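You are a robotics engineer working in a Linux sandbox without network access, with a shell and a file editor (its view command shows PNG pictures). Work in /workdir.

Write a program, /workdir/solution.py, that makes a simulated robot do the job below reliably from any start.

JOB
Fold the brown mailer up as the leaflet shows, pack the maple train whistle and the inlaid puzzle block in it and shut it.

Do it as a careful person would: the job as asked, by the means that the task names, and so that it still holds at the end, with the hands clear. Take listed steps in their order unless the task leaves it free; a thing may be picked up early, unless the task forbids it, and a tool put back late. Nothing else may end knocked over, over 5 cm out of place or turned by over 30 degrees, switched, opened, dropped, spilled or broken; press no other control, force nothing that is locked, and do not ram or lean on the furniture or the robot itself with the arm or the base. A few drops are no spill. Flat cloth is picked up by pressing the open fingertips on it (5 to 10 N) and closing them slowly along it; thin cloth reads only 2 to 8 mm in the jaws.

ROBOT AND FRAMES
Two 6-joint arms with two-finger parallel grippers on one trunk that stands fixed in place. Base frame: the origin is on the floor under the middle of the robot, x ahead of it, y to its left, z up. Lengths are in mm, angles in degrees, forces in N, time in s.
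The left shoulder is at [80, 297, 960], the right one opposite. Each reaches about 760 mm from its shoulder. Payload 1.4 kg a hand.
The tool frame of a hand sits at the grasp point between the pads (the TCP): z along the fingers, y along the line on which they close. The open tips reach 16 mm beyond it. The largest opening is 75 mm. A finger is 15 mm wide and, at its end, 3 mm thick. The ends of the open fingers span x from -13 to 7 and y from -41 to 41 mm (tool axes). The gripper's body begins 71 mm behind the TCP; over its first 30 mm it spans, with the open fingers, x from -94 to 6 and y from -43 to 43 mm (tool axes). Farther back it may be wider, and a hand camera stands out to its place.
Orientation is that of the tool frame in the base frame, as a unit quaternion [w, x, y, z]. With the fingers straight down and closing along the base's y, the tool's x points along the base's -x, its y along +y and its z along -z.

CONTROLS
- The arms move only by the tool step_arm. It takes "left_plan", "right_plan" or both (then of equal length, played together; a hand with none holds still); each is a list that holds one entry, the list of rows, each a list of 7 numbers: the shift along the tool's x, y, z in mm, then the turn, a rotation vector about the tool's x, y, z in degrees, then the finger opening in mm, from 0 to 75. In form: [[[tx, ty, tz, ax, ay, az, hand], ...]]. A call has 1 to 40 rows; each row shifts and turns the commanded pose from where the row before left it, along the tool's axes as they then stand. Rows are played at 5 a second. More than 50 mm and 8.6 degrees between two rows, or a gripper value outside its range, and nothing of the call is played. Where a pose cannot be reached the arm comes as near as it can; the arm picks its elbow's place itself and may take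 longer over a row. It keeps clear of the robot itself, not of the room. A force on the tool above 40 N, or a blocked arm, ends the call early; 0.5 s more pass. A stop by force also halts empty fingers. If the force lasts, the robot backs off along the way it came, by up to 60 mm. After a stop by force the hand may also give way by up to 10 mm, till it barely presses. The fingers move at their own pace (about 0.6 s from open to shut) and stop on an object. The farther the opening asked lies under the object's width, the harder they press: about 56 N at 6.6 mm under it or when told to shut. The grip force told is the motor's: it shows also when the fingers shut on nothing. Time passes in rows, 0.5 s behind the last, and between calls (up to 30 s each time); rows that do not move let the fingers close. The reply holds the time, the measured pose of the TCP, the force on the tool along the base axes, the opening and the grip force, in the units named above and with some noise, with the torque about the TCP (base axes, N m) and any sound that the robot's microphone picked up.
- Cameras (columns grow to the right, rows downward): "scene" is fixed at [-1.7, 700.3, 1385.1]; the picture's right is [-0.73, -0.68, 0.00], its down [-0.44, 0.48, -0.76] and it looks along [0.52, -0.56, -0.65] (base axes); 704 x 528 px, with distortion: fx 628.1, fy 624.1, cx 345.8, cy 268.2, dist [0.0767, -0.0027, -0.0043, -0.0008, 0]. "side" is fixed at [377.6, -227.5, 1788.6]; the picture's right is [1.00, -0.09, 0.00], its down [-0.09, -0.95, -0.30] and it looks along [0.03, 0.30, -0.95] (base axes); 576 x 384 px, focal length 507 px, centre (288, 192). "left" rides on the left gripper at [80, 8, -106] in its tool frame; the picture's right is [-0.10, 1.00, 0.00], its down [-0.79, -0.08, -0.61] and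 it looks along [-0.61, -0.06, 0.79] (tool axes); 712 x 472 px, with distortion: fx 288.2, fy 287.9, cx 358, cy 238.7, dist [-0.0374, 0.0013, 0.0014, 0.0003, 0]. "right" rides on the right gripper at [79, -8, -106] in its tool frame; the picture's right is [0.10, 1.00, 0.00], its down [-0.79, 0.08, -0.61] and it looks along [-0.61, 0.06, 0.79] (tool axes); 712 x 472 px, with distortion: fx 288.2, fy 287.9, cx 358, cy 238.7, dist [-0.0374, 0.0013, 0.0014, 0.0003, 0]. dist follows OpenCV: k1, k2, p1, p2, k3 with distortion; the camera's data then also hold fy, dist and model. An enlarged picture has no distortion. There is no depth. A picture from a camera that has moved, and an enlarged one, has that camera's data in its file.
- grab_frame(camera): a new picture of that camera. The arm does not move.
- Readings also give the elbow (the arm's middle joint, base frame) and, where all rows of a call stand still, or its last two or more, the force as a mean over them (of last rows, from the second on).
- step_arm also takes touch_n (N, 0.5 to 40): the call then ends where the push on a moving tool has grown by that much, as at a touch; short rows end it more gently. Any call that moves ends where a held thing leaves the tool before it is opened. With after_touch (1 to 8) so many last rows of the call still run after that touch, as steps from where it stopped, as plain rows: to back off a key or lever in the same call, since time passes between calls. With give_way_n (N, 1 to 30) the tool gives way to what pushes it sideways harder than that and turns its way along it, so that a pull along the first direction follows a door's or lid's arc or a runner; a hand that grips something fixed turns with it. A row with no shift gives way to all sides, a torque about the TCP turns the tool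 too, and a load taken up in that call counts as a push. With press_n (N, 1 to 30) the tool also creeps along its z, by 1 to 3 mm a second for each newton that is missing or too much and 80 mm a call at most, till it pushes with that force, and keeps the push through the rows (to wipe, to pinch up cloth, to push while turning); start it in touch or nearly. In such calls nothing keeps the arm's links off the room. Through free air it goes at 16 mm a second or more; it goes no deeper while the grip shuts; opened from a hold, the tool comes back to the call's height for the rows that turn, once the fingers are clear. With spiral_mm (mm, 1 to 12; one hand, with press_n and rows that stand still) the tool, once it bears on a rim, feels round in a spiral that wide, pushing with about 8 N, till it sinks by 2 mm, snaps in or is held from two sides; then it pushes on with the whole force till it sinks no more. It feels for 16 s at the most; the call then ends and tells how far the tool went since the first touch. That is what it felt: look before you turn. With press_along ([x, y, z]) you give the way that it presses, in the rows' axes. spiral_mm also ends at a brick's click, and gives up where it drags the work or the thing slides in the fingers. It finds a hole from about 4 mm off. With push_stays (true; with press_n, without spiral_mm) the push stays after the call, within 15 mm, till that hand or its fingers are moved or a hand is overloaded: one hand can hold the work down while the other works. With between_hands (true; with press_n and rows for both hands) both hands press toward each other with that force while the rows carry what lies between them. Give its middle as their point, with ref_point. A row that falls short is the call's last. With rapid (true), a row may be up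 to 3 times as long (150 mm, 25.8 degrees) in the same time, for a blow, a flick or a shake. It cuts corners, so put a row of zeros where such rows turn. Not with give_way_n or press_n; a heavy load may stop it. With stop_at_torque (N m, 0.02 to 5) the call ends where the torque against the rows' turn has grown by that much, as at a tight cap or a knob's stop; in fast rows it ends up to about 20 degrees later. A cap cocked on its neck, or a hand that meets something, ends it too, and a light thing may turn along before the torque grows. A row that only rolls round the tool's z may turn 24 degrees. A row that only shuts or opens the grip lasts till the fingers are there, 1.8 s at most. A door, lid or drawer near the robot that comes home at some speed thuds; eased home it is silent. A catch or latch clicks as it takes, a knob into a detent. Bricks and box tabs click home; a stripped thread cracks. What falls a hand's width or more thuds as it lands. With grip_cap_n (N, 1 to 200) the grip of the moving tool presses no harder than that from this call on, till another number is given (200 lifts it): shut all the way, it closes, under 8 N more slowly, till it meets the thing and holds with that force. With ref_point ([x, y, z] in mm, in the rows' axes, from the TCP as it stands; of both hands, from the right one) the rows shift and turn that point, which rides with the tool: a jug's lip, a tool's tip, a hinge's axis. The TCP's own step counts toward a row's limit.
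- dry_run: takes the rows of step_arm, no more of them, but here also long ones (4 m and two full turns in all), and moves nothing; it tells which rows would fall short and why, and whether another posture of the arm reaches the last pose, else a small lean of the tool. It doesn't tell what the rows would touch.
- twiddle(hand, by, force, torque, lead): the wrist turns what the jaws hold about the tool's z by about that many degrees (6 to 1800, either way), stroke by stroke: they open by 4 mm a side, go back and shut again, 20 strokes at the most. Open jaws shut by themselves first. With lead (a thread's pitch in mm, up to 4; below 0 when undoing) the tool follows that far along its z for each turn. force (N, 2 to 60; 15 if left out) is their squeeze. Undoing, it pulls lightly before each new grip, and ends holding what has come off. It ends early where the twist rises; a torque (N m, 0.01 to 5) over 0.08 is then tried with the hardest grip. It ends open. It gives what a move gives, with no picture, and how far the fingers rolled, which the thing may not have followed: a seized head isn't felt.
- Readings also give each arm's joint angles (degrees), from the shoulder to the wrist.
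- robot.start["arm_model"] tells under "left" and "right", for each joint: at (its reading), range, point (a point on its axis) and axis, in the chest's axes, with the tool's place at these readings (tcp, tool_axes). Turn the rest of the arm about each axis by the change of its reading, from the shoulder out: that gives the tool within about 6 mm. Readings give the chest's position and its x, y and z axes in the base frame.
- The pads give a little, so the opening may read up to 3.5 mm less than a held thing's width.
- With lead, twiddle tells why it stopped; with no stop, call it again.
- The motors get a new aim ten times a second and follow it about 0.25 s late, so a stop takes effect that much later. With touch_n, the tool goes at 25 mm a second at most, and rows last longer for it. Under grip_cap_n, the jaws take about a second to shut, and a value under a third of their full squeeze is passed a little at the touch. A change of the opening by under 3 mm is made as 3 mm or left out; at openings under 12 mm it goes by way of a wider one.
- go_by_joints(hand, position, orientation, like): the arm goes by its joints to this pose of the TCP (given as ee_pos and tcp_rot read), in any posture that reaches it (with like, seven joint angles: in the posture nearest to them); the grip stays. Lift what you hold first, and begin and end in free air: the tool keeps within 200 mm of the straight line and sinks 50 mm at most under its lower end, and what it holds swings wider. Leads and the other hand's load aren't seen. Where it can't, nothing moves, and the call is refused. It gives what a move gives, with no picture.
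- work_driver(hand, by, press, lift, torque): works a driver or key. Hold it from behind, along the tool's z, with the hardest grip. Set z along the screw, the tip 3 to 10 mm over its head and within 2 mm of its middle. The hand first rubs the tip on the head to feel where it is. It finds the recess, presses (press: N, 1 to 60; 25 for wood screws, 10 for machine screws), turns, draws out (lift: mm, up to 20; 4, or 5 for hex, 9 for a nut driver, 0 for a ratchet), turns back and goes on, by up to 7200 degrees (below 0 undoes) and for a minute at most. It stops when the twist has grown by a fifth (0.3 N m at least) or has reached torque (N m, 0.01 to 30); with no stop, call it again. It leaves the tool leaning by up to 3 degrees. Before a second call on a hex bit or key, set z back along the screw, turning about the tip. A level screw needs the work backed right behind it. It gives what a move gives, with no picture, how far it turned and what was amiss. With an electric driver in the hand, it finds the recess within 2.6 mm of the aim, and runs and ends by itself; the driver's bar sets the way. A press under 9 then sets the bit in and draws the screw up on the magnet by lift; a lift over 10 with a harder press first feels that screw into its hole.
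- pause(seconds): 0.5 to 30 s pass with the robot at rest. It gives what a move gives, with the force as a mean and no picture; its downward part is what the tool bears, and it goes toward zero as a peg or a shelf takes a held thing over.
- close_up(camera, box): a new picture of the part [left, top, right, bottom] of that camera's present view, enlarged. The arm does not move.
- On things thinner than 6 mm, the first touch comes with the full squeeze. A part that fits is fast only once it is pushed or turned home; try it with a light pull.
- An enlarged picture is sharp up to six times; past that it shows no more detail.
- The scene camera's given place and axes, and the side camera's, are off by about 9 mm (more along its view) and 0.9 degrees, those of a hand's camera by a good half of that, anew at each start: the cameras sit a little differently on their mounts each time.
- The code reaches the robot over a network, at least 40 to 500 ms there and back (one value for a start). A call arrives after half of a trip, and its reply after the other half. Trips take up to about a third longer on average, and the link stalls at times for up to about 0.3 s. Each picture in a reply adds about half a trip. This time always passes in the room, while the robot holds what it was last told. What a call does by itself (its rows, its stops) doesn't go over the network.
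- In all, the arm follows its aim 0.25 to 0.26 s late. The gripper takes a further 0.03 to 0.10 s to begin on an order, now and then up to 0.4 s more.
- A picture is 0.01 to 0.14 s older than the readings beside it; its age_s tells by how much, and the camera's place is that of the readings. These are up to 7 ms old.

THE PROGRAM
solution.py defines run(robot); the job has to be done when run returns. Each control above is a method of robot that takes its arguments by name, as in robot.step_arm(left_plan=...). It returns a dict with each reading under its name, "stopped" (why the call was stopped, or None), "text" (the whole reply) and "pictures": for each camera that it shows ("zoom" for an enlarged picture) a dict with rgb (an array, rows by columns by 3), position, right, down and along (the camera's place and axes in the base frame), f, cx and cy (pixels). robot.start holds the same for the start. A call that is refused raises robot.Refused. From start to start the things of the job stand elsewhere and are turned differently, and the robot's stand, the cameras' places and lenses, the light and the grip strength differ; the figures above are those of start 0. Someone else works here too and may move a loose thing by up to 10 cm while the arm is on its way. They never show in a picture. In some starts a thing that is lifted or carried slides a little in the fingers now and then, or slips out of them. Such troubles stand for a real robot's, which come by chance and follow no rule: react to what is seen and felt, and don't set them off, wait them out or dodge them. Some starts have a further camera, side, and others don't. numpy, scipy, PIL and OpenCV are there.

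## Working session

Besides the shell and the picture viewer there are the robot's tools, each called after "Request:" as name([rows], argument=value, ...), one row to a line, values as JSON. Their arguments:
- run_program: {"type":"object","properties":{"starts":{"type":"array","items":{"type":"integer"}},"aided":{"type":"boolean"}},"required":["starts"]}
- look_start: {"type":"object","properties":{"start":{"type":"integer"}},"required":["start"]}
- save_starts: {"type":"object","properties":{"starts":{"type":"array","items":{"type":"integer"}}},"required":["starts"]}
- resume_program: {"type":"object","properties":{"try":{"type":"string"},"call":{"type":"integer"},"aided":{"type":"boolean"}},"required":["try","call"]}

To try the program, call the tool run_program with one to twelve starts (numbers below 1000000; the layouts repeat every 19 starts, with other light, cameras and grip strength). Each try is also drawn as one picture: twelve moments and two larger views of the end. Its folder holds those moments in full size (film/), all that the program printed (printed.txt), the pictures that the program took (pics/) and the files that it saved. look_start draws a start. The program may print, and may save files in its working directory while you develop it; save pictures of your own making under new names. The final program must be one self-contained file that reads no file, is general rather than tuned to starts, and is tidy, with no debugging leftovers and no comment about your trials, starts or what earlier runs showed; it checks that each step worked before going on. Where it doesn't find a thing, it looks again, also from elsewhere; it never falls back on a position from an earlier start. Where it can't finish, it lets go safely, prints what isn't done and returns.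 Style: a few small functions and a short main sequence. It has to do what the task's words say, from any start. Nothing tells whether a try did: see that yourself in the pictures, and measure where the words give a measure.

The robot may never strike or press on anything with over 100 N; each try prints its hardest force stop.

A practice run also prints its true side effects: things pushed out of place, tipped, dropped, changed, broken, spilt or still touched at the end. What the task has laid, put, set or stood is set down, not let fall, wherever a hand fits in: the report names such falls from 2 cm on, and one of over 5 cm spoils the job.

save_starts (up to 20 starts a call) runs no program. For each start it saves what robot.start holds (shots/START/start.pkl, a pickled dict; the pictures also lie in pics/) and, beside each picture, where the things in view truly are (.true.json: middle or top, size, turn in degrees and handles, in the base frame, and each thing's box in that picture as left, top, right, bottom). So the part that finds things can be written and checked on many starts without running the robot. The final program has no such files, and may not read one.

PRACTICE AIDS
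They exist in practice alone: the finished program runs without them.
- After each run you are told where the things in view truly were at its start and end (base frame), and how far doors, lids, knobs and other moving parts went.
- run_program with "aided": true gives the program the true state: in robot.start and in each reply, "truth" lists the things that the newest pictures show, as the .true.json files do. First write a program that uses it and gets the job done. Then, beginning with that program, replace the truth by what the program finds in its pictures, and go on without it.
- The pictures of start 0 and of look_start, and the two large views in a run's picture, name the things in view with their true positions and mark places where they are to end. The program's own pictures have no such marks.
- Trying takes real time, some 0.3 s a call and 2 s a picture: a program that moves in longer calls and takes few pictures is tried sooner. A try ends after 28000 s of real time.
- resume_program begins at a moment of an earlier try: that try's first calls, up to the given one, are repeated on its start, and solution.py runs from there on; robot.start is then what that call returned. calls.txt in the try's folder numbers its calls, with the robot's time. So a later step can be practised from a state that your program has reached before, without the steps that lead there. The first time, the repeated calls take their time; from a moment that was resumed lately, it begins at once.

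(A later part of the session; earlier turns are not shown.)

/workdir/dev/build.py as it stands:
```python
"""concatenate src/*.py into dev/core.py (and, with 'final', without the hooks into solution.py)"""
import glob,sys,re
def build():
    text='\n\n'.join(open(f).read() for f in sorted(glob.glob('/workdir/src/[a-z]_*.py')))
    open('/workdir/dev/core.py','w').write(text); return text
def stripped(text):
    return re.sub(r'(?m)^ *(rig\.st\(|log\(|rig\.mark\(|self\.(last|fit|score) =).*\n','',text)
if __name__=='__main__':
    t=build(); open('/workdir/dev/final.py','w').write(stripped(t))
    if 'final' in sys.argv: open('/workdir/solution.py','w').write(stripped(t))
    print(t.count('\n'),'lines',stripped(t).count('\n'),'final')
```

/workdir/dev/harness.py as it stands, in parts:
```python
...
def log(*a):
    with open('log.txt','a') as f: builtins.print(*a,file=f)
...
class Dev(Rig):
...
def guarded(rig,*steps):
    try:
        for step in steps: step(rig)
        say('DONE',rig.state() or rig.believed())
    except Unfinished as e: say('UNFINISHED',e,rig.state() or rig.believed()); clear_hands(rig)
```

View /workdir/runs/079_start3800/film.png

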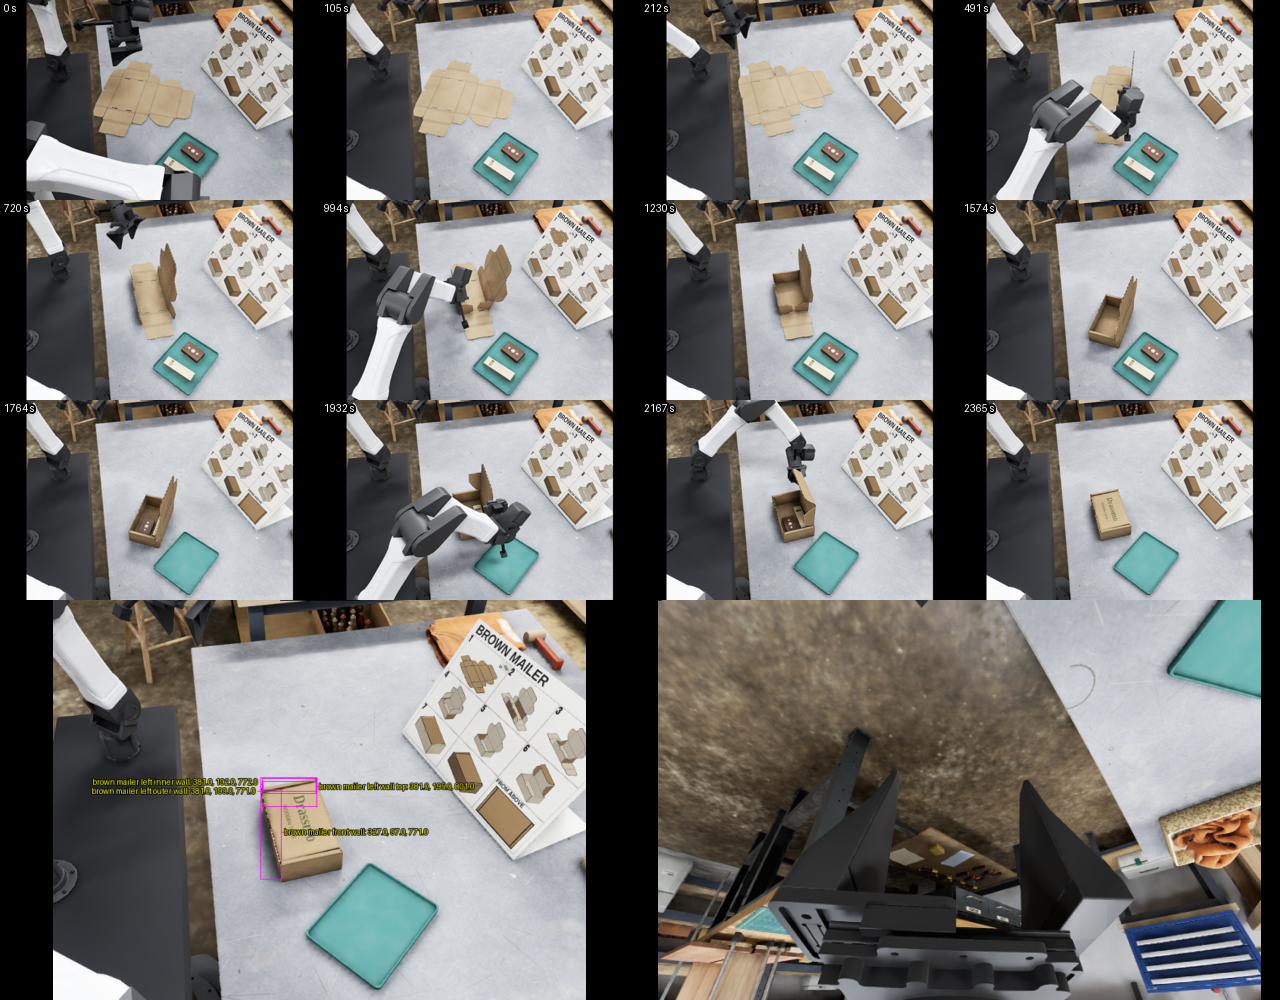

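```bash
cd /workdir; cp solution.py dev/submitted_079.py; ls runs/079_start3800 runs/079_start3800/film; head -c 1500 runs/079_start3800/calls.txt; tail -5 runs/079_start3800/calls.txt
```

```text
runs/079_start3800:
calls.txt
film
film.png
pics
printed.txt
solution.py

runs/079_start3800/film:
00_0s.png
01_105s.png
02_212s.png
03_491s.png
04_720s.png
05_994s.png
06_1230s.png
07_1574s.png
08_1764s.png
09_1932s.png
10_2167s.png
11_2365s.png
1 4.1 s step_arm
2 5.2 s go_by_joints
3 9.4 s step_arm
4 10.4 s go_by_joints
5 15.5 s step_arm
6 15.8 s grab_frame
7 21.1 s step_arm
8 30.8 s step_arm
9 31.1 s grab_frame
10 37.1 s step_arm
11 37.4 s grab_frame
12 44.4 s step_arm
13 44.7 s grab_frame
14 52.6 s step_arm
15 52.9 s grab_frame
16 58.5 s step_arm
17 58.8 s grab_frame
18 66.7 s step_arm
19 71.0 s step_arm
20 71.3 s grab_frame
21 75.7 s step_arm
22 76.0 s grab_frame
23 81.0 s step_arm
24 81.3 s grab_frame
25 87.3 s step_arm
26 87.6 s grab_frame
27 93.7 s step_arm
28 94.0 s grab_frame
29 98.8 s step_arm
30 99.1 s grab_frame
31 105.5 s step_arm
32 105.8 s grab_frame
33 110.8 s step_arm
34 111.1 s grab_frame
35 116.3 s step_arm
36 122.7 s step_arm
37 123.0 s grab_frame
38 124.4 s step_arm
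39 125.6 s step_arm
40 126.8 s step_arm
41 128.7 s step_arm
42 132.1 s step_arm
43 135.1 s step_arm
44 137.5 s step_arm
45 143.0 s step_arm
46 150.6 s step_arm
47 150.9 s grab_frame
48 158.6 s step_arm
49 166.5 s step_arm
50 166.8 s grab_frame
51 174.9 s step_arm
52 175.2 s grab_frame
53 183.1 s step_arm
54 183.4 s grab_frame
55 184.8 s step_arm
56 186.1 s step_arm
57 187.3 s step_arm
58 188.5 s step_arm
59 190.7 s step_arm
60 192.9 s step_arm
61 197.0 s step_arm
62 198.8 s step_arm
63 200.6 s step_arm
64 205.5 s step_arm
65 211.6 s step_arm
66 211.9 s grab_frame
67 218.2 s step_arm
68 225.7 s step_arm
69 226.0 s grab_frame
70 233.6 s step_arm
71 233.9 s grab_frame
72 240.6 s step_arm
73 240.9 s grab_frame
74 242.3 s step_arm
75 243.5668 2350.4 s step_arm
669 2357.0 s step_arm
670 2357.3 s grab_frame
671 2364.0 s step_arm
672 2364.3 s grab_frame
```

```bash
cd /workdir; cat > solution.py <<'EOF'
import sys; sys.path.insert(0,'/workdir/dev')
from plan import *
def run(robot): guarded(Dev(robot),steps)
EOF
cp solution.py dev/devrun.py
cat > dev/digest.sh <<'EOF'
#!/bin/bash
# usage: digest.sh RUN
for d in /workdir/runs/$1*; do
  echo "== $(basename $d) $(tail -1 $d/printed.txt | cut -c1-130)"
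  grep -E '^--- ' $d/log.txt | awk '{k=$2; if ($2=="fold_ear"||$2=="steadied"||$2=="raise_wall"||$2=="fold_side"||$2=="press_rim") k=$2"_"$3; if ($2=="fold_ear") k=k"_"$4; if ($2=="steadied") k="st_"$4"_"$5$6; c[k]++; if(!(k in o)){o[k]=n++; a[n-1]=k}} END{for(i=0;i<n;i++) if (c[a[i]]>1) printf "%s=%d ",a[i],c[a[i]]; print ""}'
  grep -E 'ASTRAY|UNSEEN|REFUSED|not seen|>> .*(stopped|leant|out of reach|left the|thud|slid)' $d/log.txt | cut -c1-150 | head -6
done
EOF
chmod +x dev/digest.sh
```

```text
(no output)
```

Request:
run_program(starts=[3801,3802,3803,3804,3806,3807,3809,3811,3812,3813,3814,3815], aided=true)

```text
start 3801: the program ran to its end; ended at 2348 s after 705 calls; force stops 0; side effects: none; picture: runs/080_start3801/film.png
truly, at the start (base frame, mm): brown mailer middle [330.0, 99.0, 741.0], turned -103.0 degrees; maple train whistle middle [310.0, -261.0, 752.0], turned 172.0 degrees; brown mailer inside top [334.0, 98.0, 743.0], turned -103.0 degrees; inlaid puzzle block middle [293.0, -346.0, 752.0], turned 165.0 degrees; brown mailer right front ear middle [219.0, 0.0, 741.0], turned to -0.0 degrees (shut 90.0, open 0.0); brown mailer right outer wall middle [303.0, -26.0, 741.0], turned to -0.0 degrees (shut 90.0, open 0.0); order tray middle [302.0, -305.0, 746.0], turned 169.0 degrees; brown mailer front wall middle [244.0, 118.0, 741.0], turned to 0.0 degrees (shut 90.0, open 0.0); brown mailer right wall top middle [296.0, -58.0, 741.0], turned to 0.0 degrees (shut 90.0, open 0.0); brown mailer right inner wall middle [289.0, -89.0, 741.0], turned to 0.0 degrees (shut 90.0, open 0.0); brown mailer right back ear middle [389.0, -38.0, 741.0], turned to 0.0 degrees (shut 90.0, open 0.0); brown mailer back wall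 middle [417.0, 80.0, 741.0], turned to -0.0 degrees (shut 90.0, open 0.0); brown mailer left front ear middle [272.0, 236.0, 741.0], turned to -0.0 degrees (shut 90.0, open 0.0); brown mailer left outer wall middle [358.0, 224.0, 741.0], turned to -0.0 degrees (shut 90.0, open 0.0); brown mailer right lid wing middle [479.0, -45.0, 741.0], turned to 0.0 degrees (shut 90.0, open 0.0); brown mailer lid middle [502.0, 61.0, 741.0], turned to -0.0 degrees (shut 90.0, open 0.0)
truly, at the end (base frame, mm): brown mailer middle [379.0, 68.0, 741.0], turned -90.0 degrees; maple train whistle middle [417.0, 58.0, 751.0], turned -88.0 degrees; brown mailer inside top [383.0, 68.0, 743.0], turned -90.0 degrees; inlaid puzzle block middle [365.0, 36.0, 751.0], turned -89.0 degrees; order tray middle [303.0, -302.0, 746.0], turned 169.0 degrees; brown mailer left wall top middle [379.0, 163.0, 801.0], turned to 89.6 degrees (shut 90.0, open 0.0); brown mailer left front ear middle [345.0, 163.0, 770.0], turned to 89.5 degrees (shut 90.0, open 0.0); brown mailer left outer wall middle [379.0, 166.0, 771.0], turned to 89.5 degrees (shut 90.0, open 0.0); brown mailer left inner wall middle [379.0, 159.0, 772.0], turned to 89.7 degrees (shut 90.0, open 0.0); brown mailer left lid wing middle [379.0, 150.0, 777.0], turned to 103.2 degrees (shut 90.0, open 0.0); brown mailer left back ear middle [411.0, 163.0, 769.0], turned to 89.5 degrees (shut 90.0, open 0.0)
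truly, parts that move: brown mailer right front ear turns from 90 (shut) to 0 (open) degrees: -0 at the start, -3.9 to 159.1 on the way, 89.5 at the end; brown mailer right outer wall turns from 90 (shut) to 0 (open) degrees: -0 at the start, -0.1 to 90.5 on the way, 89.5 at the end; brown mailer front wall turns from 90 (shut) to 0 (open) degrees: 0 at the start, -1.3 to 137.4 on the way, 89.2 at the end; brown mailer right wall top turns from 90 (shut) to 0 (open) degrees: 0 at the start, 0 to 86.8 on the way, 86.2 at the end; brown mailer right inner wall turns from 90 (shut) to 0 (open) degrees: 0 at the start, 0 to 110.9 on the way, 93.1 at the end; brown mailer right back ear turns from 90 (shut) to 0 (open) degrees: 0 at the start, -26.9 to 154.2 on the way, 89.5 at the end; brown mailer back wall turns from 90 (shut) to 0 (open) degrees: -0 at the start, -1 to 147.2 on the way, 91.2 at the end; brown mailer left front ear turns from 90 (shut) to 0 (open) degrees: -0 at the start, -34.2 to 155.7 on the way, 89.5 at the end
DONE lid=91 tuck=88 LW=103 RW=103 | [379.  68.   0.] z741 t0

start 3802: the program ran to its end; ended at 2133 s after 661 calls; force stops 0; side effects: none; picture: runs/080_start3802/film.png
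truly, at the start (base frame, mm): brown mailer middle [371.0, 273.0, 741.0], turned -82.0 degrees; maple train whistle middle [478.0, -200.0, 752.0], turned -73.0 degrees; brown mailer inside top [375.0, 273.0, 743.0], turned -82.0 degrees; inlaid puzzle block middle [562.0, -179.0, 752.0], turned -80.0 degrees; brown mailer right front ear middle [301.0, 141.0, 741.0], turned to -0.0 degrees (shut 90.0, open 0.0); brown mailer front wall middle [283.0, 261.0, 741.0], turned to 0.0 degrees (shut 90.0, open 0.0); brown mailer right outer wall middle [388.0, 146.0, 741.0], turned to -0.0 degrees (shut 90.0, open 0.0); brown mailer right wall top middle [393.0, 114.0, 741.0], turned to 0.0 degrees (shut 90.0, open 0.0); brown mailer right inner wall middle [397.0, 82.0, 741.0], turned to 0.0 degrees (shut 90.0, open 0.0); brown mailer right back ear middle [474.0, 165.0, 741.0], turned to 0.0 degrees (shut 90.0, open 0.0); brown mailer left front ear middle [268.0, 381.0, 741.0], turned to -0.0 degrees (shut 90.0, open 0.0); brown mailer back wall middle [459.0, 285.0, 741.0], turned to -0.0 degrees (shut 90.0, open 0.0); brown mailer left outer wall middle [353.0, 400.0, 741.0], turned to -0.0 degrees (shut 90.0, open 0.0); brown mailer left wall top middle [349.0, 432.0, 741.0], turned to 0.0 degrees (shut 90.0, open 0.0); brown mailer left back ear middle [441.0, 405.0, 741.0], turned to 0.0 degrees (shut 90.0, open 0.0); brown mailer right lid wing middle [561.0, 189.0, 741.0], turned to 0.0 degrees (shut 90.0, open 0.0)
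truly, at the end (base frame, mm): brown mailer middle [380.0, 76.0, 741.0], turned -90.0 degrees; maple train whistle middle [415.0, 69.0, 751.0], turned -89.0 degrees; brown mailer inside top [384.0, 76.0, 743.0], turned -90.0 degrees; inlaid puzzle block middle [361.0, 47.0, 751.0], turned -90.0 degrees; brown mailer left wall top middle [381.0, 171.0, 801.0], turned to 89.1 degrees (shut 90.0, open 0.0); brown mailer left front ear middle [348.0, 171.0, 770.0], turned to 89.5 degrees (shut 90.0, open 0.0); brown mailer left outer wall middle [381.0, 174.0, 771.0], turned to 89.5 degrees (shut 90.0, open 0.0); brown mailer left inner wall middle [381.0, 167.0, 772.0], turned to 90.3 degrees (shut 90.0, open 0.0); brown mailer left lid wing middle [381.0, 158.0, 777.0], turned to 103.2 degrees (shut 90.0, open 0.0); brown mailer left back ear middle [413.0, 171.0, 769.0], turned to 89.5 degrees (shut 90.0, open 0.0)
truly, parts that move: brown mailer right front ear turns from 90 (shut) to 0 (open) degrees: -0 at the start, -4.6 to 162.9 on the way, 89.5 at the end; brown mailer front wall turns from 90 (shut) to 0 (open) degrees: 0 at the start, -1.2 to 137.9 on the way, 89.1 at the end; brown mailer right outer wall turns from 90 (shut) to 0 (open) degrees: -0 at the start, -0.4 to 90.5 on the way, 89.5 at the end; brown mailer right wall top turns from 90 (shut) to 0 (open) degrees: 0 at the start, 0 to 89.7 on the way, 87.9 at the end; brown mailer right inner wall turns from 90 (shut) to 0 (open) degrees: 0 at the start, 0 to 110.6 on the way, 91.4 at the end; brown mailer right back ear turns from 90 (shut) to 0 (open) degrees: 0 at the start, -27.8 to 151.6 on the way, 89.5 at the end; brown mailer left front ear turns from 90 (shut) to 0 (open) degrees: -0 at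 the start, -34.7 to 157.8 on the way, 89.5 at the end; brown mailer back wall turns from 90 (shut) to 0 (open) degrees: -0 at the start, -0.4 to 147.7 on the way, 91.3 at the end
DONE lid=91 tuck=88 LW=103 RW=103 | [380.  76.   0.] z741 t0

start 3803: the program ran to its end; ended at 2275 s after 662 calls; force stops 0; side effects: none; picture: runs/080_start3803/film.png
truly, at the start (base frame, mm): brown mailer middle [468.0, 237.0, 741.0], turned -53.0 degrees; maple train whistle middle [461.0, -94.0, 752.0], turned -146.0 degrees; brown mailer inside top [471.0, 239.0, 743.0], turned -53.0 degrees; inlaid puzzle block middle [506.0, -168.0, 752.0], turned -153.0 degrees; brown mailer left front ear middle [325.0, 280.0, 741.0], turned to -0.0 degrees (shut 90.0, open 0.0); brown mailer front wall middle [398.0, 183.0, 741.0], turned to 0.0 degrees (shut 90.0, open 0.0); brown mailer left outer wall middle [391.0, 339.0, 741.0], turned to -0.0 degrees (shut 90.0, open 0.0); brown mailer left wall top middle [371.0, 365.0, 741.0], turned to 0.0 degrees (shut 90.0, open 0.0); brown mailer left inner wall middle [351.0, 390.0, 741.0], turned to 0.0 degrees (shut 90.0, open 0.0); brown mailer left back ear middle [464.0, 386.0, 741.0], turned to 0.0 degrees (shut 90.0, open 0.0); brown mailer right front ear middle [472.0, 88.0, 741.0], turned to -0.0 degrees (shut 90.0, open 0.0); brown mailer back wall middle [539.0, 291.0, 741.0], turned to -0.0 degrees (shut 90.0, open 0.0); brown mailer right outer wall middle [546.0, 135.0, 741.0], turned to -0.0 degrees (shut 90.0, open 0.0); brown mailer right wall top middle [566.0, 109.0, 741.0], turned to 0.0 degrees (shut 90.0, open 0.0); brown mailer left lid wing middle [543.0, 430.0, 741.0], turned to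 0.0 degrees (shut 90.0, open 0.0); brown mailer right back ear middle [611.0, 193.0, 741.0], turned to 0.0 degrees (shut 90.0, open 0.0)
truly, at the end (base frame, mm): brown mailer middle [384.0, 107.0, 741.0], turned -89.0 degrees; maple train whistle middle [417.0, 106.0, 751.0], turned -88.0 degrees; brown mailer inside top [388.0, 107.0, 743.0], turned -89.0 degrees; inlaid puzzle block middle [366.0, 80.0, 751.0], turned -89.0 degrees; brown mailer left wall top middle [382.0, 202.0, 801.0], turned to 89.8 degrees (shut 90.0, open 0.0); brown mailer left front ear middle [349.0, 202.0, 770.0], turned to 89.5 degrees (shut 90.0, open 0.0); brown mailer left outer wall middle [382.0, 206.0, 771.0], turned to 89.5 degrees (shut 90.0, open 0.0); brown mailer left inner wall middle [382.0, 199.0, 772.0], turned to 89.5 degrees (shut 90.0, open 0.0); brown mailer left lid wing middle [382.0, 189.0, 777.0], turned to 103.2 degrees (shut 90.0, open 0.0); brown mailer left back ear middle [414.0, 203.0, 769.0], turned to 89.5 degrees (shut 90.0, open 0.0); brown mailer front wall middle [325.0, 106.0, 771.0], turned to 89.2 degrees (shut 90.0, open 0.0); brown mailer tuck flap middle [328.0, 106.0, 770.0], turned to 88.5 degrees (shut 90.0, open 0.0); brown mailer lid middle [384.0, 107.0, 798.0], turned to 91.1 degrees (shut 90.0, open 0.0)
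truly, parts that move: brown mailer left front ear turns from 90 (shut) to 0 (open) degrees: -0 at the start, -34.3 to 153.6 on the way, 89.5 at the end; brown mailer front wall turns from 90 (shut) to 0 (open) degrees: 0 at the start, -0.5 to 137.6 on the way, 89.2 at the end; brown mailer left outer wall turns from 90 (shut) to 0 (open) degrees: -0 at the start, -0 to 90.4 on the way, 89.5 at the end; brown mailer left wall top turns from 90 (shut) to 0 (open) degrees: 0 at the start, -0.1 to 91.8 on the way, 89.8 at the end; brown mailer left inner wall turns from 90 (shut) to 0 (open) degrees: 0 at the start, 0 to 110.1 on the way, 89.5 at the end; brown mailer left back ear turns from 90 (shut) to 0 (open) degrees: 0 at the start, -32.8 to 159.7 on the way, 89.5 at the end; brown mailer right front ear turns from 90 (shut) to 0 (open) degrees: -0 at the start, -4.2 to 163.4 on the way, 89.5 at the end; brown mailer back wall turns from 90 (shut) to 0 (open) degrees: -0 at the start, -0.5 to 147.8 on the way, 91.2 at the end
DONE lid=91 tuck=88 LW=103 RW=103 | [384. 107.   1.] z741 t0

start 3804: the program ran to its end; ended at 2538 s after 699 calls; force stops 0; side effects: none; picture: runs/080_start3804/film.png
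truly, at the start (base frame, mm): brown mailer middle [332.0, 276.0, 741.0], turned -74.0 degrees; maple train whistle middle [468.0, -176.0, 752.0], turned -11.0 degrees; brown mailer inside top [336.0, 277.0, 743.0], turned -74.0 degrees; inlaid puzzle block middle [489.0, -92.0, 752.0], turned -18.0 degrees; brown mailer back wall middle [418.0, 300.0, 741.0], turned to -0.0 degrees (shut 90.0, open 0.0); brown mailer right outer wall middle [368.0, 153.0, 741.0], turned to -0.0 degrees (shut 90.0, open 0.0); brown mailer front wall middle [248.0, 251.0, 741.0], turned to 0.0 degrees (shut 90.0, open 0.0); brown mailer right back ear middle [450.0, 184.0, 741.0], turned to 0.0 degrees (shut 90.0, open 0.0); brown mailer right wall top middle [377.0, 121.0, 741.0], turned to 0.0 degrees (shut 90.0, open 0.0); brown mailer right front ear middle [282.0, 135.0, 741.0], turned to -0.0 degrees (shut 90.0, open 0.0); brown mailer left outer wall middle [297.0, 399.0, 741.0], turned to -0.0 degrees (shut 90.0, open 0.0); brown mailer right inner wall middle [386.0, 90.0, 741.0], turned to 0.0 degrees (shut 90.0, open 0.0); brown mailer lid middle [501.0, 324.0, 741.0], turned to -0.0 degrees (shut 90.0, open 0.0); brown mailer left back ear middle [383.0, 416.0, 741.0], turned to 0.0 degrees (shut 90.0, open 0.0); brown mailer left front ear middle [215.0, 368.0, 741.0], turned to -0.0 degrees (shut 90.0, open 0.0); brown mailer right lid wing middle [532.0, 220.0, 741.0], turned to 0.0 degrees (shut 90.0, open 0.0)
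truly, at the end (base frame, mm): brown mailer middle [386.0, 114.0, 741.0], turned -87.0 degrees; maple train whistle middle [425.0, 113.0, 751.0], turned 95.0 degrees; brown mailer inside top [390.0, 114.0, 743.0], turned -87.0 degrees; inlaid puzzle block middle [375.0, 89.0, 751.0], turned 93.0 degrees; brown mailer left wall top middle [382.0, 209.0, 801.0], turned to 88.5 degrees (shut 90.0, open 0.0); brown mailer left front ear middle [348.0, 207.0, 770.0], turned to 89.5 degrees (shut 90.0, open 0.0); brown mailer left outer wall middle [381.0, 212.0, 771.0], turned to 89.5 degrees (shut 90.0, open 0.0); brown mailer left inner wall middle [382.0, 205.0, 772.0], turned to 90.8 degrees (shut 90.0, open 0.0); brown mailer left lid wing middle [382.0, 196.0, 777.0], turned to 103.2 degrees (shut 90.0, open 0.0); brown mailer left back ear middle [414.0, 210.0, 769.0], turned to 89.5 degrees (shut 90.0, open 0.0); brown mailer front wall middle [327.0, 111.0, 771.0], turned to 89.2 degrees (shut 90.0, open 0.0); brown mailer tuck flap middle [330.0, 111.0, 770.0], turned to 88.5 degrees (shut 90.0, open 0.0); brown mailer lid middle [386.0, 114.0, 798.0], turned to 91.0 degrees (shut 90.0, open 0.0)
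truly, parts that move: brown mailer back wall turns from 90 (shut) to 0 (open) degrees: -0 at the start, -0.4 to 146.4 on the way, 91.3 at the end; brown mailer right outer wall turns from 90 (shut) to 0 (open) degrees: -0 at the start, -0.2 to 90.5 on the way, 89.5 at the end; brown mailer front wall turns from 90 (shut) to 0 (open) degrees: 0 at the start, -1.2 to 137.1 on the way, 89.2 at the end; brown mailer right back ear turns from 90 (shut) to 0 (open) degrees: 0 at the start, -24.6 to 152 on the way, 89.5 at the end; brown mailer right wall top turns from 90 (shut) to 0 (open) degrees: 0 at the start, 0 to 90.6 on the way, 88.8 at the end; brown mailer right front ear turns from 90 (shut) to 0 (open) degrees: -0 at the start, -3.5 to 160.7 on the way, 89.5 at the end; brown mailer left outer wall turns from 90 (shut) to 0 (open) degrees: -0 at the start, -0 to 90.5 on the way, 89.5 at the end; brown mailer right inner wall turns from 90 (shut) to 0 (open) degrees: 0 at the start, 0 to 111.8 on the way, 90.5 at the end
DONE lid=91 tuck=88 LW=103 RW=103 | [386. 114.   3.] z741 t0

start 3806: the program ran to its end; ended at 2345 s after 697 calls; force stops 0; side effects: none; picture: runs/080_start3806/film.png
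truly, at the start (base frame, mm): brown mailer middle [397.0, 57.0, 741.0], turned -103.0 degrees; maple train whistle middle [540.0, -360.0, 752.0], turned -71.0 degrees; brown mailer inside top [401.0, 56.0, 743.0], turned -103.0 degrees; inlaid puzzle block middle [623.0, -336.0, 752.0], turned -78.0 degrees; brown mailer front wall middle [311.0, 76.0, 741.0], turned to 0.0 degrees (shut 90.0, open 0.0); brown mailer right front ear middle [285.0, -42.0, 741.0], turned to -0.0 degrees (shut 90.0, open 0.0); brown mailer left front ear middle [340.0, 194.0, 741.0], turned to -0.0 degrees (shut 90.0, open 0.0); brown mailer right outer wall middle [369.0, -68.0, 741.0], turned to -0.0 degrees (shut 90.0, open 0.0); brown mailer left outer wall middle [426.0, 181.0, 741.0], turned to -0.0 degrees (shut 90.0, open 0.0); brown mailer right wall top middle [361.0, -100.0, 741.0], turned to 0.0 degrees (shut 90.0, open 0.0); brown mailer back wall middle [484.0, 37.0, 741.0], turned to -0.0 degrees (shut 90.0, open 0.0); brown mailer left wall top middle [434.0, 213.0, 741.0], turned to 0.0 degrees (shut 90.0, open 0.0); brown mailer right inner wall middle [354.0, -132.0, 741.0], turned to 0.0 degrees (shut 90.0, open 0.0); brown mailer right back ear middle [455.0, -81.0, 741.0], turned to 0.0 degrees (shut 90.0, open 0.0); brown mailer left inner wall middle [441.0, 245.0, 741.0], turned to 0.0 degrees (shut 90.0, open 0.0); brown mailer left back ear middle [510.0, 155.0, 741.0], turned to 0.0 degrees (shut 90.0, open 0.0)
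truly, at the end (base frame, mm): brown mailer middle [365.0, 81.0, 741.0], turned -89.0 degrees; maple train whistle middle [398.0, 71.0, 751.0], turned -86.0 degrees; brown mailer inside top [369.0, 81.0, 743.0], turned -89.0 degrees; inlaid puzzle block middle [345.0, 55.0, 751.0], turned -90.0 degrees; brown mailer left wall top middle [364.0, 176.0, 801.0], turned to 89.1 degrees (shut 90.0, open 0.0); brown mailer left front ear middle [331.0, 176.0, 770.0], turned to 89.5 degrees (shut 90.0, open 0.0); brown mailer left outer wall middle [364.0, 179.0, 771.0], turned to 89.5 degrees (shut 90.0, open 0.0); brown mailer left inner wall middle [364.0, 172.0, 772.0], turned to 90.2 degrees (shut 90.0, open 0.0); brown mailer left lid wing middle [364.0, 163.0, 777.0], turned to 103.2 degrees (shut 90.0, open 0.0); brown mailer left back ear middle [396.0, 176.0, 769.0], turned to 89.5 degrees (shut 90.0, open 0.0); brown mailer front wall middle [306.0, 80.0, 771.0], turned to 89.1 degrees (shut 90.0, open 0.0); brown mailer lid middle [365.0, 81.0, 798.0], turned to 91.0 degrees (shut 90.0, open 0.0); brown mailer tuck flap middle [309.0, 80.0, 770.0], turned to 88.6 degrees (shut 90.0, open 0.0)
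truly, parts that move: brown mailer front wall turns from 90 (shut) to 0 (open) degrees: 0 at the start, -0.4 to 137.6 on the way, 89.1 at the end; brown mailer right front ear turns from 90 (shut) to 0 (open) degrees: -0 at the start, -4.1 to 158.8 on the way, 89.5 at the end; brown mailer left front ear turns from 90 (shut) to 0 (open) degrees: -0 at the start, -30.4 to 160 on the way, 89.5 at the end; brown mailer right outer wall turns from 90 (shut) to 0 (open) degrees: -0 at the start, -0.3 to 90.5 on the way, 89.5 at the end; brown mailer left outer wall turns from 90 (shut) to 0 (open) degrees: -0 at the start, -0 to 90.5 on the way, 89.5 at the end; brown mailer right wall top turns from 90 (shut) to 0 (open) degrees: 0 at the start, 0 to 89.8 on the way, 88 at the end; brown mailer back wall turns from 90 (shut) to 0 (open) degrees: -0 at the start, -0.6 to 147.8 on the way, 91.3 at the end; brown mailer left wall top turns from 90 (shut) to 0 (open) degrees: 0 at the start, 0 to 91.2 on the way, 89.1 at the end
DONE lid=91 tuck=89 LW=103 RW=103 | [365.  81.   1.] z741 t0

start 3807: the program ran to its end; ended at 2453 s after 688 calls; force stops 1, the hardest at 40 N; side effects: none; picture: runs/080_start3807/film.png
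truly, at the start (base frame, mm): brown mailer middle [264.0, 111.0, 741.0], turned -87.0 degrees; maple train whistle middle [251.0, -220.0, 752.0], turned -139.0 degrees; brown mailer inside top [268.0, 112.0, 743.0], turned -87.0 degrees; inlaid puzzle block middle [305.0, -288.0, 752.0], turned -146.0 degrees; brown mailer left inner wall middle [255.0, 304.0, 741.0], turned to 0.0 degrees (shut 90.0, open 0.0); brown mailer left wall top middle [256.0, 272.0, 741.0], turned to 0.0 degrees (shut 90.0, open 0.0); brown mailer left back ear middle [345.0, 236.0, 741.0], turned to 0.0 degrees (shut 90.0, open 0.0); order tray middle [279.0, -255.0, 746.0], turned -142.0 degrees; brown mailer left outer wall middle [258.0, 239.0, 741.0], turned to -0.0 degrees (shut 90.0, open 0.0); brown mailer left lid wing middle [435.0, 228.0, 741.0], turned to 0.0 degrees (shut 90.0, open 0.0); brown mailer left front ear middle [171.0, 228.0, 741.0], turned to -0.0 degrees (shut 90.0, open 0.0); brown mailer back wall middle [352.0, 115.0, 741.0], turned to -0.0 degrees (shut 90.0, open 0.0); brown mailer lid middle [439.0, 119.0, 741.0], turned to -0.0 degrees (shut 90.0, open 0.0)
truly, at the end (base frame, mm): brown mailer middle [392.0, 84.0, 741.0], turned -91.0 degrees; maple train whistle middle [427.0, 77.0, 751.0], turned -91.0 degrees; brown mailer inside top [396.0, 84.0, 743.0], turned -91.0 degrees; inlaid puzzle block middle [375.0, 57.0, 751.0], turned -89.0 degrees; order tray middle [274.0, -248.0, 746.0], turned -141.0 degrees; brown mailer left wall top middle [393.0, 179.0, 801.0], turned to 88.7 degrees (shut 90.0, open 0.0); brown mailer left front ear middle [360.0, 179.0, 770.0], turned to 89.5 degrees (shut 90.0, open 0.0); brown mailer left outer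 wall middle [393.0, 182.0, 771.0], turned to 89.5 degrees (shut 90.0, open 0.0); brown mailer left inner wall middle [393.0, 175.0, 772.0], turned to 90.6 degrees (shut 90.0, open 0.0); brown mailer left lid wing middle [393.0, 166.0, 777.0], turned to 103.2 degrees (shut 90.0, open 0.0); brown mailer left back ear middle [425.0, 178.0, 769.0], turned to 89.5 degrees (shut 90.0, open 0.0)
truly, parts that move: brown mailer left inner wall turns from 90 (shut) to 0 (open) degrees: 0 at the start, 0 to 112.1 on the way, 90.6 at the end; brown mailer left wall top turns from 90 (shut) to 0 (open) degrees: 0 at the start, 0 to 91.1 on the way, 88.7 at the end; brown mailer left back ear turns from 90 (shut) to 0 (open) degrees: 0 at the start, -31.7 to 150.9 on the way, 89.5 at the end; brown mailer left outer wall turns from 90 (shut) to 0 (open) degrees: -0 at the start, -0 to 90.5 on the way, 89.5 at the end; brown mailer left lid wing turns from 90 (shut) to 0 (open) degrees: 0 at the start, -2.1 to 172 on the way, 103.2 at the end; brown mailer left front ear turns from 90 (shut) to 0 (open) degrees: -0 at the start, -35.3 to 157.3 on the way, 89.5 at the end; brown mailer back wall turns from 90 (shut) to 0 (open) degrees: -0 at the start, -0.1 to 146.9 on the way, 91.2 at the end; brown mailer lid turns from 90 (shut) to 0 (open) degrees: -0 at the start, -2.4 to 91.1 on the way, 91.1 at the end
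DONE lid=91 tuck=88 LW=103 RW=103 | [392.  84.  -1.] z741 t0

start 3809: the program ran to its end; ended at 2281 s after 671 calls; force stops 0; side effects: none; picture: runs/080_start3809/film.png
truly, at the start (base frame, mm): brown mailer middle [409.0, 166.0, 741.0], turned -82.0 degrees; maple train whistle middle [441.0, -247.0, 752.0], turned -82.0 degrees; brown mailer inside top [413.0, 167.0, 743.0], turned -82.0 degrees; inlaid puzzle block middle [528.0, -239.0, 752.0], turned -89.0 degrees; brown mailer left inner wall middle [381.0, 357.0, 741.0], turned to 0.0 degrees (shut 90.0, open 0.0); brown mailer left wall top middle [386.0, 326.0, 741.0], turned to 0.0 degrees (shut 90.0, open 0.0); brown mailer left front ear middle [305.0, 274.0, 741.0], turned to -0.0 degrees (shut 90.0, open 0.0); brown mailer left outer wall middle [390.0, 293.0, 741.0], turned to -0.0 degrees (shut 90.0, open 0.0); brown mailer left back ear middle [478.0, 299.0, 741.0], turned to 0.0 degrees (shut 90.0, open 0.0); order tray middle [486.0, -243.0, 746.0], turned -85.0 degrees; brown mailer front wall middle [322.0, 154.0, 741.0], turned to 0.0 degrees (shut 90.0, open 0.0); brown mailer left lid wing middle [568.0, 300.0, 741.0], turned to 0.0 degrees (shut 90.0, open 0.0); brown mailer back wall middle [497.0, 179.0, 741.0], turned to -0.0 degrees (shut 90.0, open 0.0)
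truly, at the end (base frame, mm): brown mailer middle [370.0, 72.0, 741.0], turned -87.0 degrees; maple train whistle middle [407.0, 69.0, 751.0], turned -86.0 degrees; brown mailer inside top [374.0, 72.0, 743.0], turned -87.0 degrees; inlaid puzzle block middle [356.0, 46.0, 751.0], turned -89.0 degrees; brown mailer left wall top middle [365.0, 167.0, 801.0], turned to 89.3 degrees (shut 90.0, open 0.0); brown mailer left front ear middle [332.0, 166.0, 770.0], turned to 89.5 degrees (shut 90.0, open 0.0); brown mailer left outer wall middle [365.0, 171.0, 771.0], turned to 89.5 degrees (shut 90.0, open 0.0); brown mailer left inner wall middle [365.0, 164.0, 772.0], turned to 90.0 degrees (shut 90.0, open 0.0); brown mailer left lid wing middle [366.0, 154.0, 777.0], turned to 103.2 degrees (shut 90.0, open 0.0); brown mailer left back ear middle [397.0, 169.0, 769.0], turned to 89.5 degrees (shut 90.0, open 0.0); order tray middle [487.0, -242.0, 746.0], turned -85.0 degrees
truly, parts that move: brown mailer left inner wall turns from 90 (shut) to 0 (open) degrees: 0 at the start, -0.1 to 109.2 on the way, 90 at the end; brown mailer left wall top turns from 90 (shut) to 0 (open) degrees: 0 at the start, -0.1 to 91.3 on the way, 89.3 at the end; brown mailer left front ear turns from 90 (shut) to 0 (open) degrees: -0 at the start, -34.4 to 161.5 on the way, 89.5 at the end; brown mailer left outer wall turns from 90 (shut) to 0 (open) degrees: -0 at the start, -0 to 90.6 on the way, 89.5 at the end; brown mailer left back ear turns from 90 (shut) to 0 (open) degrees: 0 at the start, -31.5 to 152.8 on the way, 89.5 at the end; brown mailer front wall turns from 90 (shut) to 0 (open) degrees: 0 at the start, -0.8 to 137.8 on the way, 89.2 at the end; brown mailer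 left lid wing turns from 90 (shut) to 0 (open) degrees: 0 at the start, -1.5 to 172 on the way, 103.2 at the end; brown mailer back wall turns from 90 (shut) to 0 (open) degrees: -0 at the start, -0.9 to 147 on the way, 91.2 at the end
DONE lid=91 tuck=88 LW=103 RW=103 | [370.  72.   3.] z741 t0

start 3811: the program ran to its end; ended at 2316 s after 717 calls; force stops 0; side effects: none; picture: runs/080_start3811/film.png
truly, at the start (base frame, mm): brown mailer middle [356.0, 51.0, 741.0], turned -96.0 degrees; maple train whistle middle [396.0, -294.0, 752.0], turned -162.0 degrees; brown mailer inside top [360.0, 51.0, 743.0], turned -96.0 degrees; inlaid puzzle block middle [418.0, -378.0, 752.0], turned -169.0 degrees; brown mailer front wall middle [268.0, 61.0, 741.0], turned to 0.0 degrees (shut 90.0, open 0.0); brown mailer right front ear middle [256.0, -60.0, 741.0], turned to -0.0 degrees (shut 90.0, open 0.0); brown mailer right outer wall middle [342.0, -76.0, 741.0], turned to -0.0 degrees (shut 90.0, open 0.0); brown mailer left front ear middle [282.0, 181.0, 741.0], turned to -0.0 degrees (shut 90.0, open 0.0); brown mailer right wall top middle [339.0, -109.0, 741.0], turned to 0.0 degrees (shut 90.0, open 0.0); brown mailer back wall middle [444.0, 41.0, 741.0], turned to -0.0 degrees (shut 90.0, open 0.0); brown mailer left outer wall middle [370.0, 178.0, 741.0], turned to -0.0 degrees (shut 90.0, open 0.0); brown mailer right inner wall middle [335.0, -141.0, 741.0], turned to 0.0 degrees (shut 90.0, open 0.0); brown mailer right back ear middle [430.0, -79.0, 741.0], turned to 0.0 degrees (shut 90.0, open 0.0); brown mailer left wall top middle [373.0, 211.0, 741.0], turned to 0.0 degrees (shut 90.0, open 0.0); brown mailer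 left back ear middle [456.0, 162.0, 741.0], turned to 0.0 degrees (shut 90.0, open 0.0); brown mailer left inner wall middle [377.0, 243.0, 741.0], turned to 0.0 degrees (shut 90.0, open 0.0)
truly, at the end (base frame, mm): brown mailer middle [378.0, 80.0, 741.0], turned -92.0 degrees; maple train whistle middle [413.0, 72.0, 751.0], turned -92.0 degrees; brown mailer inside top [382.0, 80.0, 743.0], turned -92.0 degrees; inlaid puzzle block middle [360.0, 55.0, 751.0], turned -92.0 degrees; order tray middle [406.0, -333.0, 746.0], turned -165.0 degrees; brown mailer left wall top middle [381.0, 175.0, 801.0], turned to 89.7 degrees (shut 90.0, open 0.0); brown mailer left front ear middle [348.0, 176.0, 770.0], turned to 89.5 degrees (shut 90.0, open 0.0); brown mailer left outer wall middle [381.0, 179.0, 771.0], turned to 89.5 degrees (shut 90.0, open 0.0); brown mailer left inner wall middle [381.0, 172.0, 772.0], turned to 89.7 degrees (shut 90.0, open 0.0); brown mailer left lid wing middle [381.0, 162.0, 777.0], turned to 103.2 degrees (shut 90.0, open 0.0); brown mailer left back ear middle [413.0, 174.0, 769.0], turned to 89.5 degrees (shut 90.0, open 0.0)
truly, parts that move: brown mailer front wall turns from 90 (shut) to 0 (open) degrees: 0 at the start, -0.7 to 137.3 on the way, 89.2 at the end; brown mailer right front ear turns from 90 (shut) to 0 (open) degrees: -0 at the start, -3.8 to 159.7 on the way, 89.5 at the end; brown mailer right outer wall turns from 90 (shut) to 0 (open) degrees: -0 at the start, -0.3 to 90.4 on the way, 89.5 at the end; brown mailer left front ear turns from 90 (shut) to 0 (open) degrees: -0 at the start, -35.4 to 156.5 on the way, 89.5 at the end; brown mailer right wall top turns from 90 (shut) to 0 (open) degrees: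 0 at the start, 0 to 89.5 on the way, 88.9 at the end; brown mailer back wall turns from 90 (shut) to 0 (open) degrees: -0 at the start, -0.3 to 147.4 on the way, 91.2 at the end; brown mailer left outer wall turns from 90 (shut) to 0 (open) degrees: -0 at the start, -0 to 90.5 on the way, 89.5 at the end; brown mailer right inner wall turns from 90 (shut) to 0 (open) degrees: 0 at the start, 0 to 109.2 on the way, 90.4 at the end
DONE lid=91 tuck=88 LW=103 RW=103 | [378.  80.  -2.] z741 t0

start 3812: the program ran to its end; ended at 2373 s after 718 calls; force stops 1, the hardest at 40 N; side effects: none; picture: runs/080_start3812/film.png
truly, at the start (base frame, mm): brown mailer middle [367.0, 205.0, 741.0], turned -111.0 degrees; maple train whistle middle [352.0, -146.0, 752.0], turned -132.0 degrees; brown mailer inside top [371.0, 203.0, 743.0], turned -111.0 degrees; inlaid puzzle block middle [413.0, -207.0, 752.0], turned -139.0 degrees; brown mailer front wall middle [285.0, 236.0, 741.0], turned to 0.0 degrees (shut 90.0, open 0.0); brown mailer right front ear middle [243.0, 123.0, 741.0], turned to -0.0 degrees (shut 90.0, open 0.0); brown mailer right outer wall middle [322.0, 85.0, 741.0], turned to -0.0 degrees (shut 90.0, open 0.0); brown mailer right wall top middle [310.0, 54.0, 741.0], turned to 0.0 degrees (shut 90.0, open 0.0); brown mailer right inner wall middle [298.0, 24.0, 741.0], turned to 0.0 degrees (shut 90.0, open 0.0); brown mailer back wall middle [450.0, 173.0, 741.0], turned to -0.0 degrees (shut 90.0, open 0.0); brown mailer right back ear middle [406.0, 60.0, 741.0], turned to 0.0 degrees (shut 90.0, open 0.0); brown mailer left front ear middle [329.0, 349.0, 741.0], turned to -0.0 degrees (shut 90.0, open 0.0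); brown mailer left outer wall middle [413.0, 324.0, 741.0], turned to -0.0 degrees (shut 90.0, open 0.0); brown mailer left wall top middle [425.0, 355.0, 741.0], turned to 0.0 degrees (shut 90.0, open 0.0); brown mailer left back ear middle [492.0, 287.0, 741.0], turned to 0.0 degrees (shut 90.0, open 0.0); brown mailer lid middle [531.0, 142.0, 741.0], turned to -0.0 degrees (shut 90.0, open 0.0)
truly, at the end (base frame, mm): brown mailer middle [372.0, 84.0, 741.0], turned -87.0 degrees; maple train whistle middle [410.0, 86.0, 751.0], turned -85.0 degrees; brown mailer inside top [376.0, 84.0, 743.0], turned -87.0 degrees; inlaid puzzle block middle [360.0, 55.0, 751.0], turned -87.0 degrees; brown mailer left wall top middle [367.0, 179.0, 801.0], turned to 88.8 degrees (shut 90.0, open 0.0); brown mailer left front ear middle [334.0, 177.0, 770.0], turned to 89.5 degrees (shut 90.0, open 0.0); brown mailer left outer wall middle [367.0, 182.0, 771.0], turned to 89.5 degrees (shut 90.0, open 0.0); brown mailer left inner wall middle [368.0, 175.0, 772.0], turned to 90.5 degrees (shut 90.0, open 0.0); brown mailer left lid wing middle [368.0, 166.0, 777.0], turned to 103.2 degrees (shut 90.0, open 0.0); brown mailer left back ear middle [400.0, 180.0, 769.0], turned to 89.5 degrees (shut 90.0, open 0.0); order tray middle [387.0, -177.0, 746.0], turned -135.0 degrees; brown mailer front wall middle [313.0, 81.0, 771.0], turned to 89.1 degrees (shut 90.0, open 0.0); brown mailer lid middle [373.0, 84.0, 798.0], turned to 91.0 degrees (shut 90.0, open 0.0); brown mailer tuck flap middle [316.0, 81.0, 770.0], turned to 88.5 degrees (shut 90.0, open 0.0)
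truly, parts that move: brown mailer front wall turns from 90 (shut) to 0 (open) degrees: 0 at the start, -0.9 to 136.6 on the way, 89.1 at the end; brown mailer right front ear turns from 90 (shut) to 0 (open) degrees: -0 at the start, -2.8 to 158.3 on the way, 89.5 at the end; brown mailer right outer wall turns from 90 (shut) to 0 (open) degrees: -0 at the start, -0 to 90.5 on the way, 89.5 at the end; brown mailer right wall top turns from 90 (shut) to 0 (open) degrees: 0 at the start, 0 to 92.5 on the way, 91.3 at the end; brown mailer right inner wall turns from 90 (shut) to 0 (open) degrees: 0 at the start, 0 to 107.6 on the way, 88 at the end; brown mailer back wall turns from 90 (shut) to 0 (open) degrees: -0 at the start, -0.3 to 147.3 on the way, 91.3 at the end; brown mailer right back ear turns from 90 (shut) to 0 (open) degrees: 0 at the start, -27.5 to 160.7 on the way, 89.5 at the end; brown mailer left front ear turns from 90 (shut) to 0 (open) degrees: -0 at the start, -34 to 155.3 on the way, 89.5 at the end
DONE lid=91 tuck=88 LW=103 RW=103 | [372.  84.   3.] z741 t0

start 3813: the program ran to its end; ended at 2356 s after 668 calls; force stops 0; side effects: none; picture: runs/080_start3813/film.png
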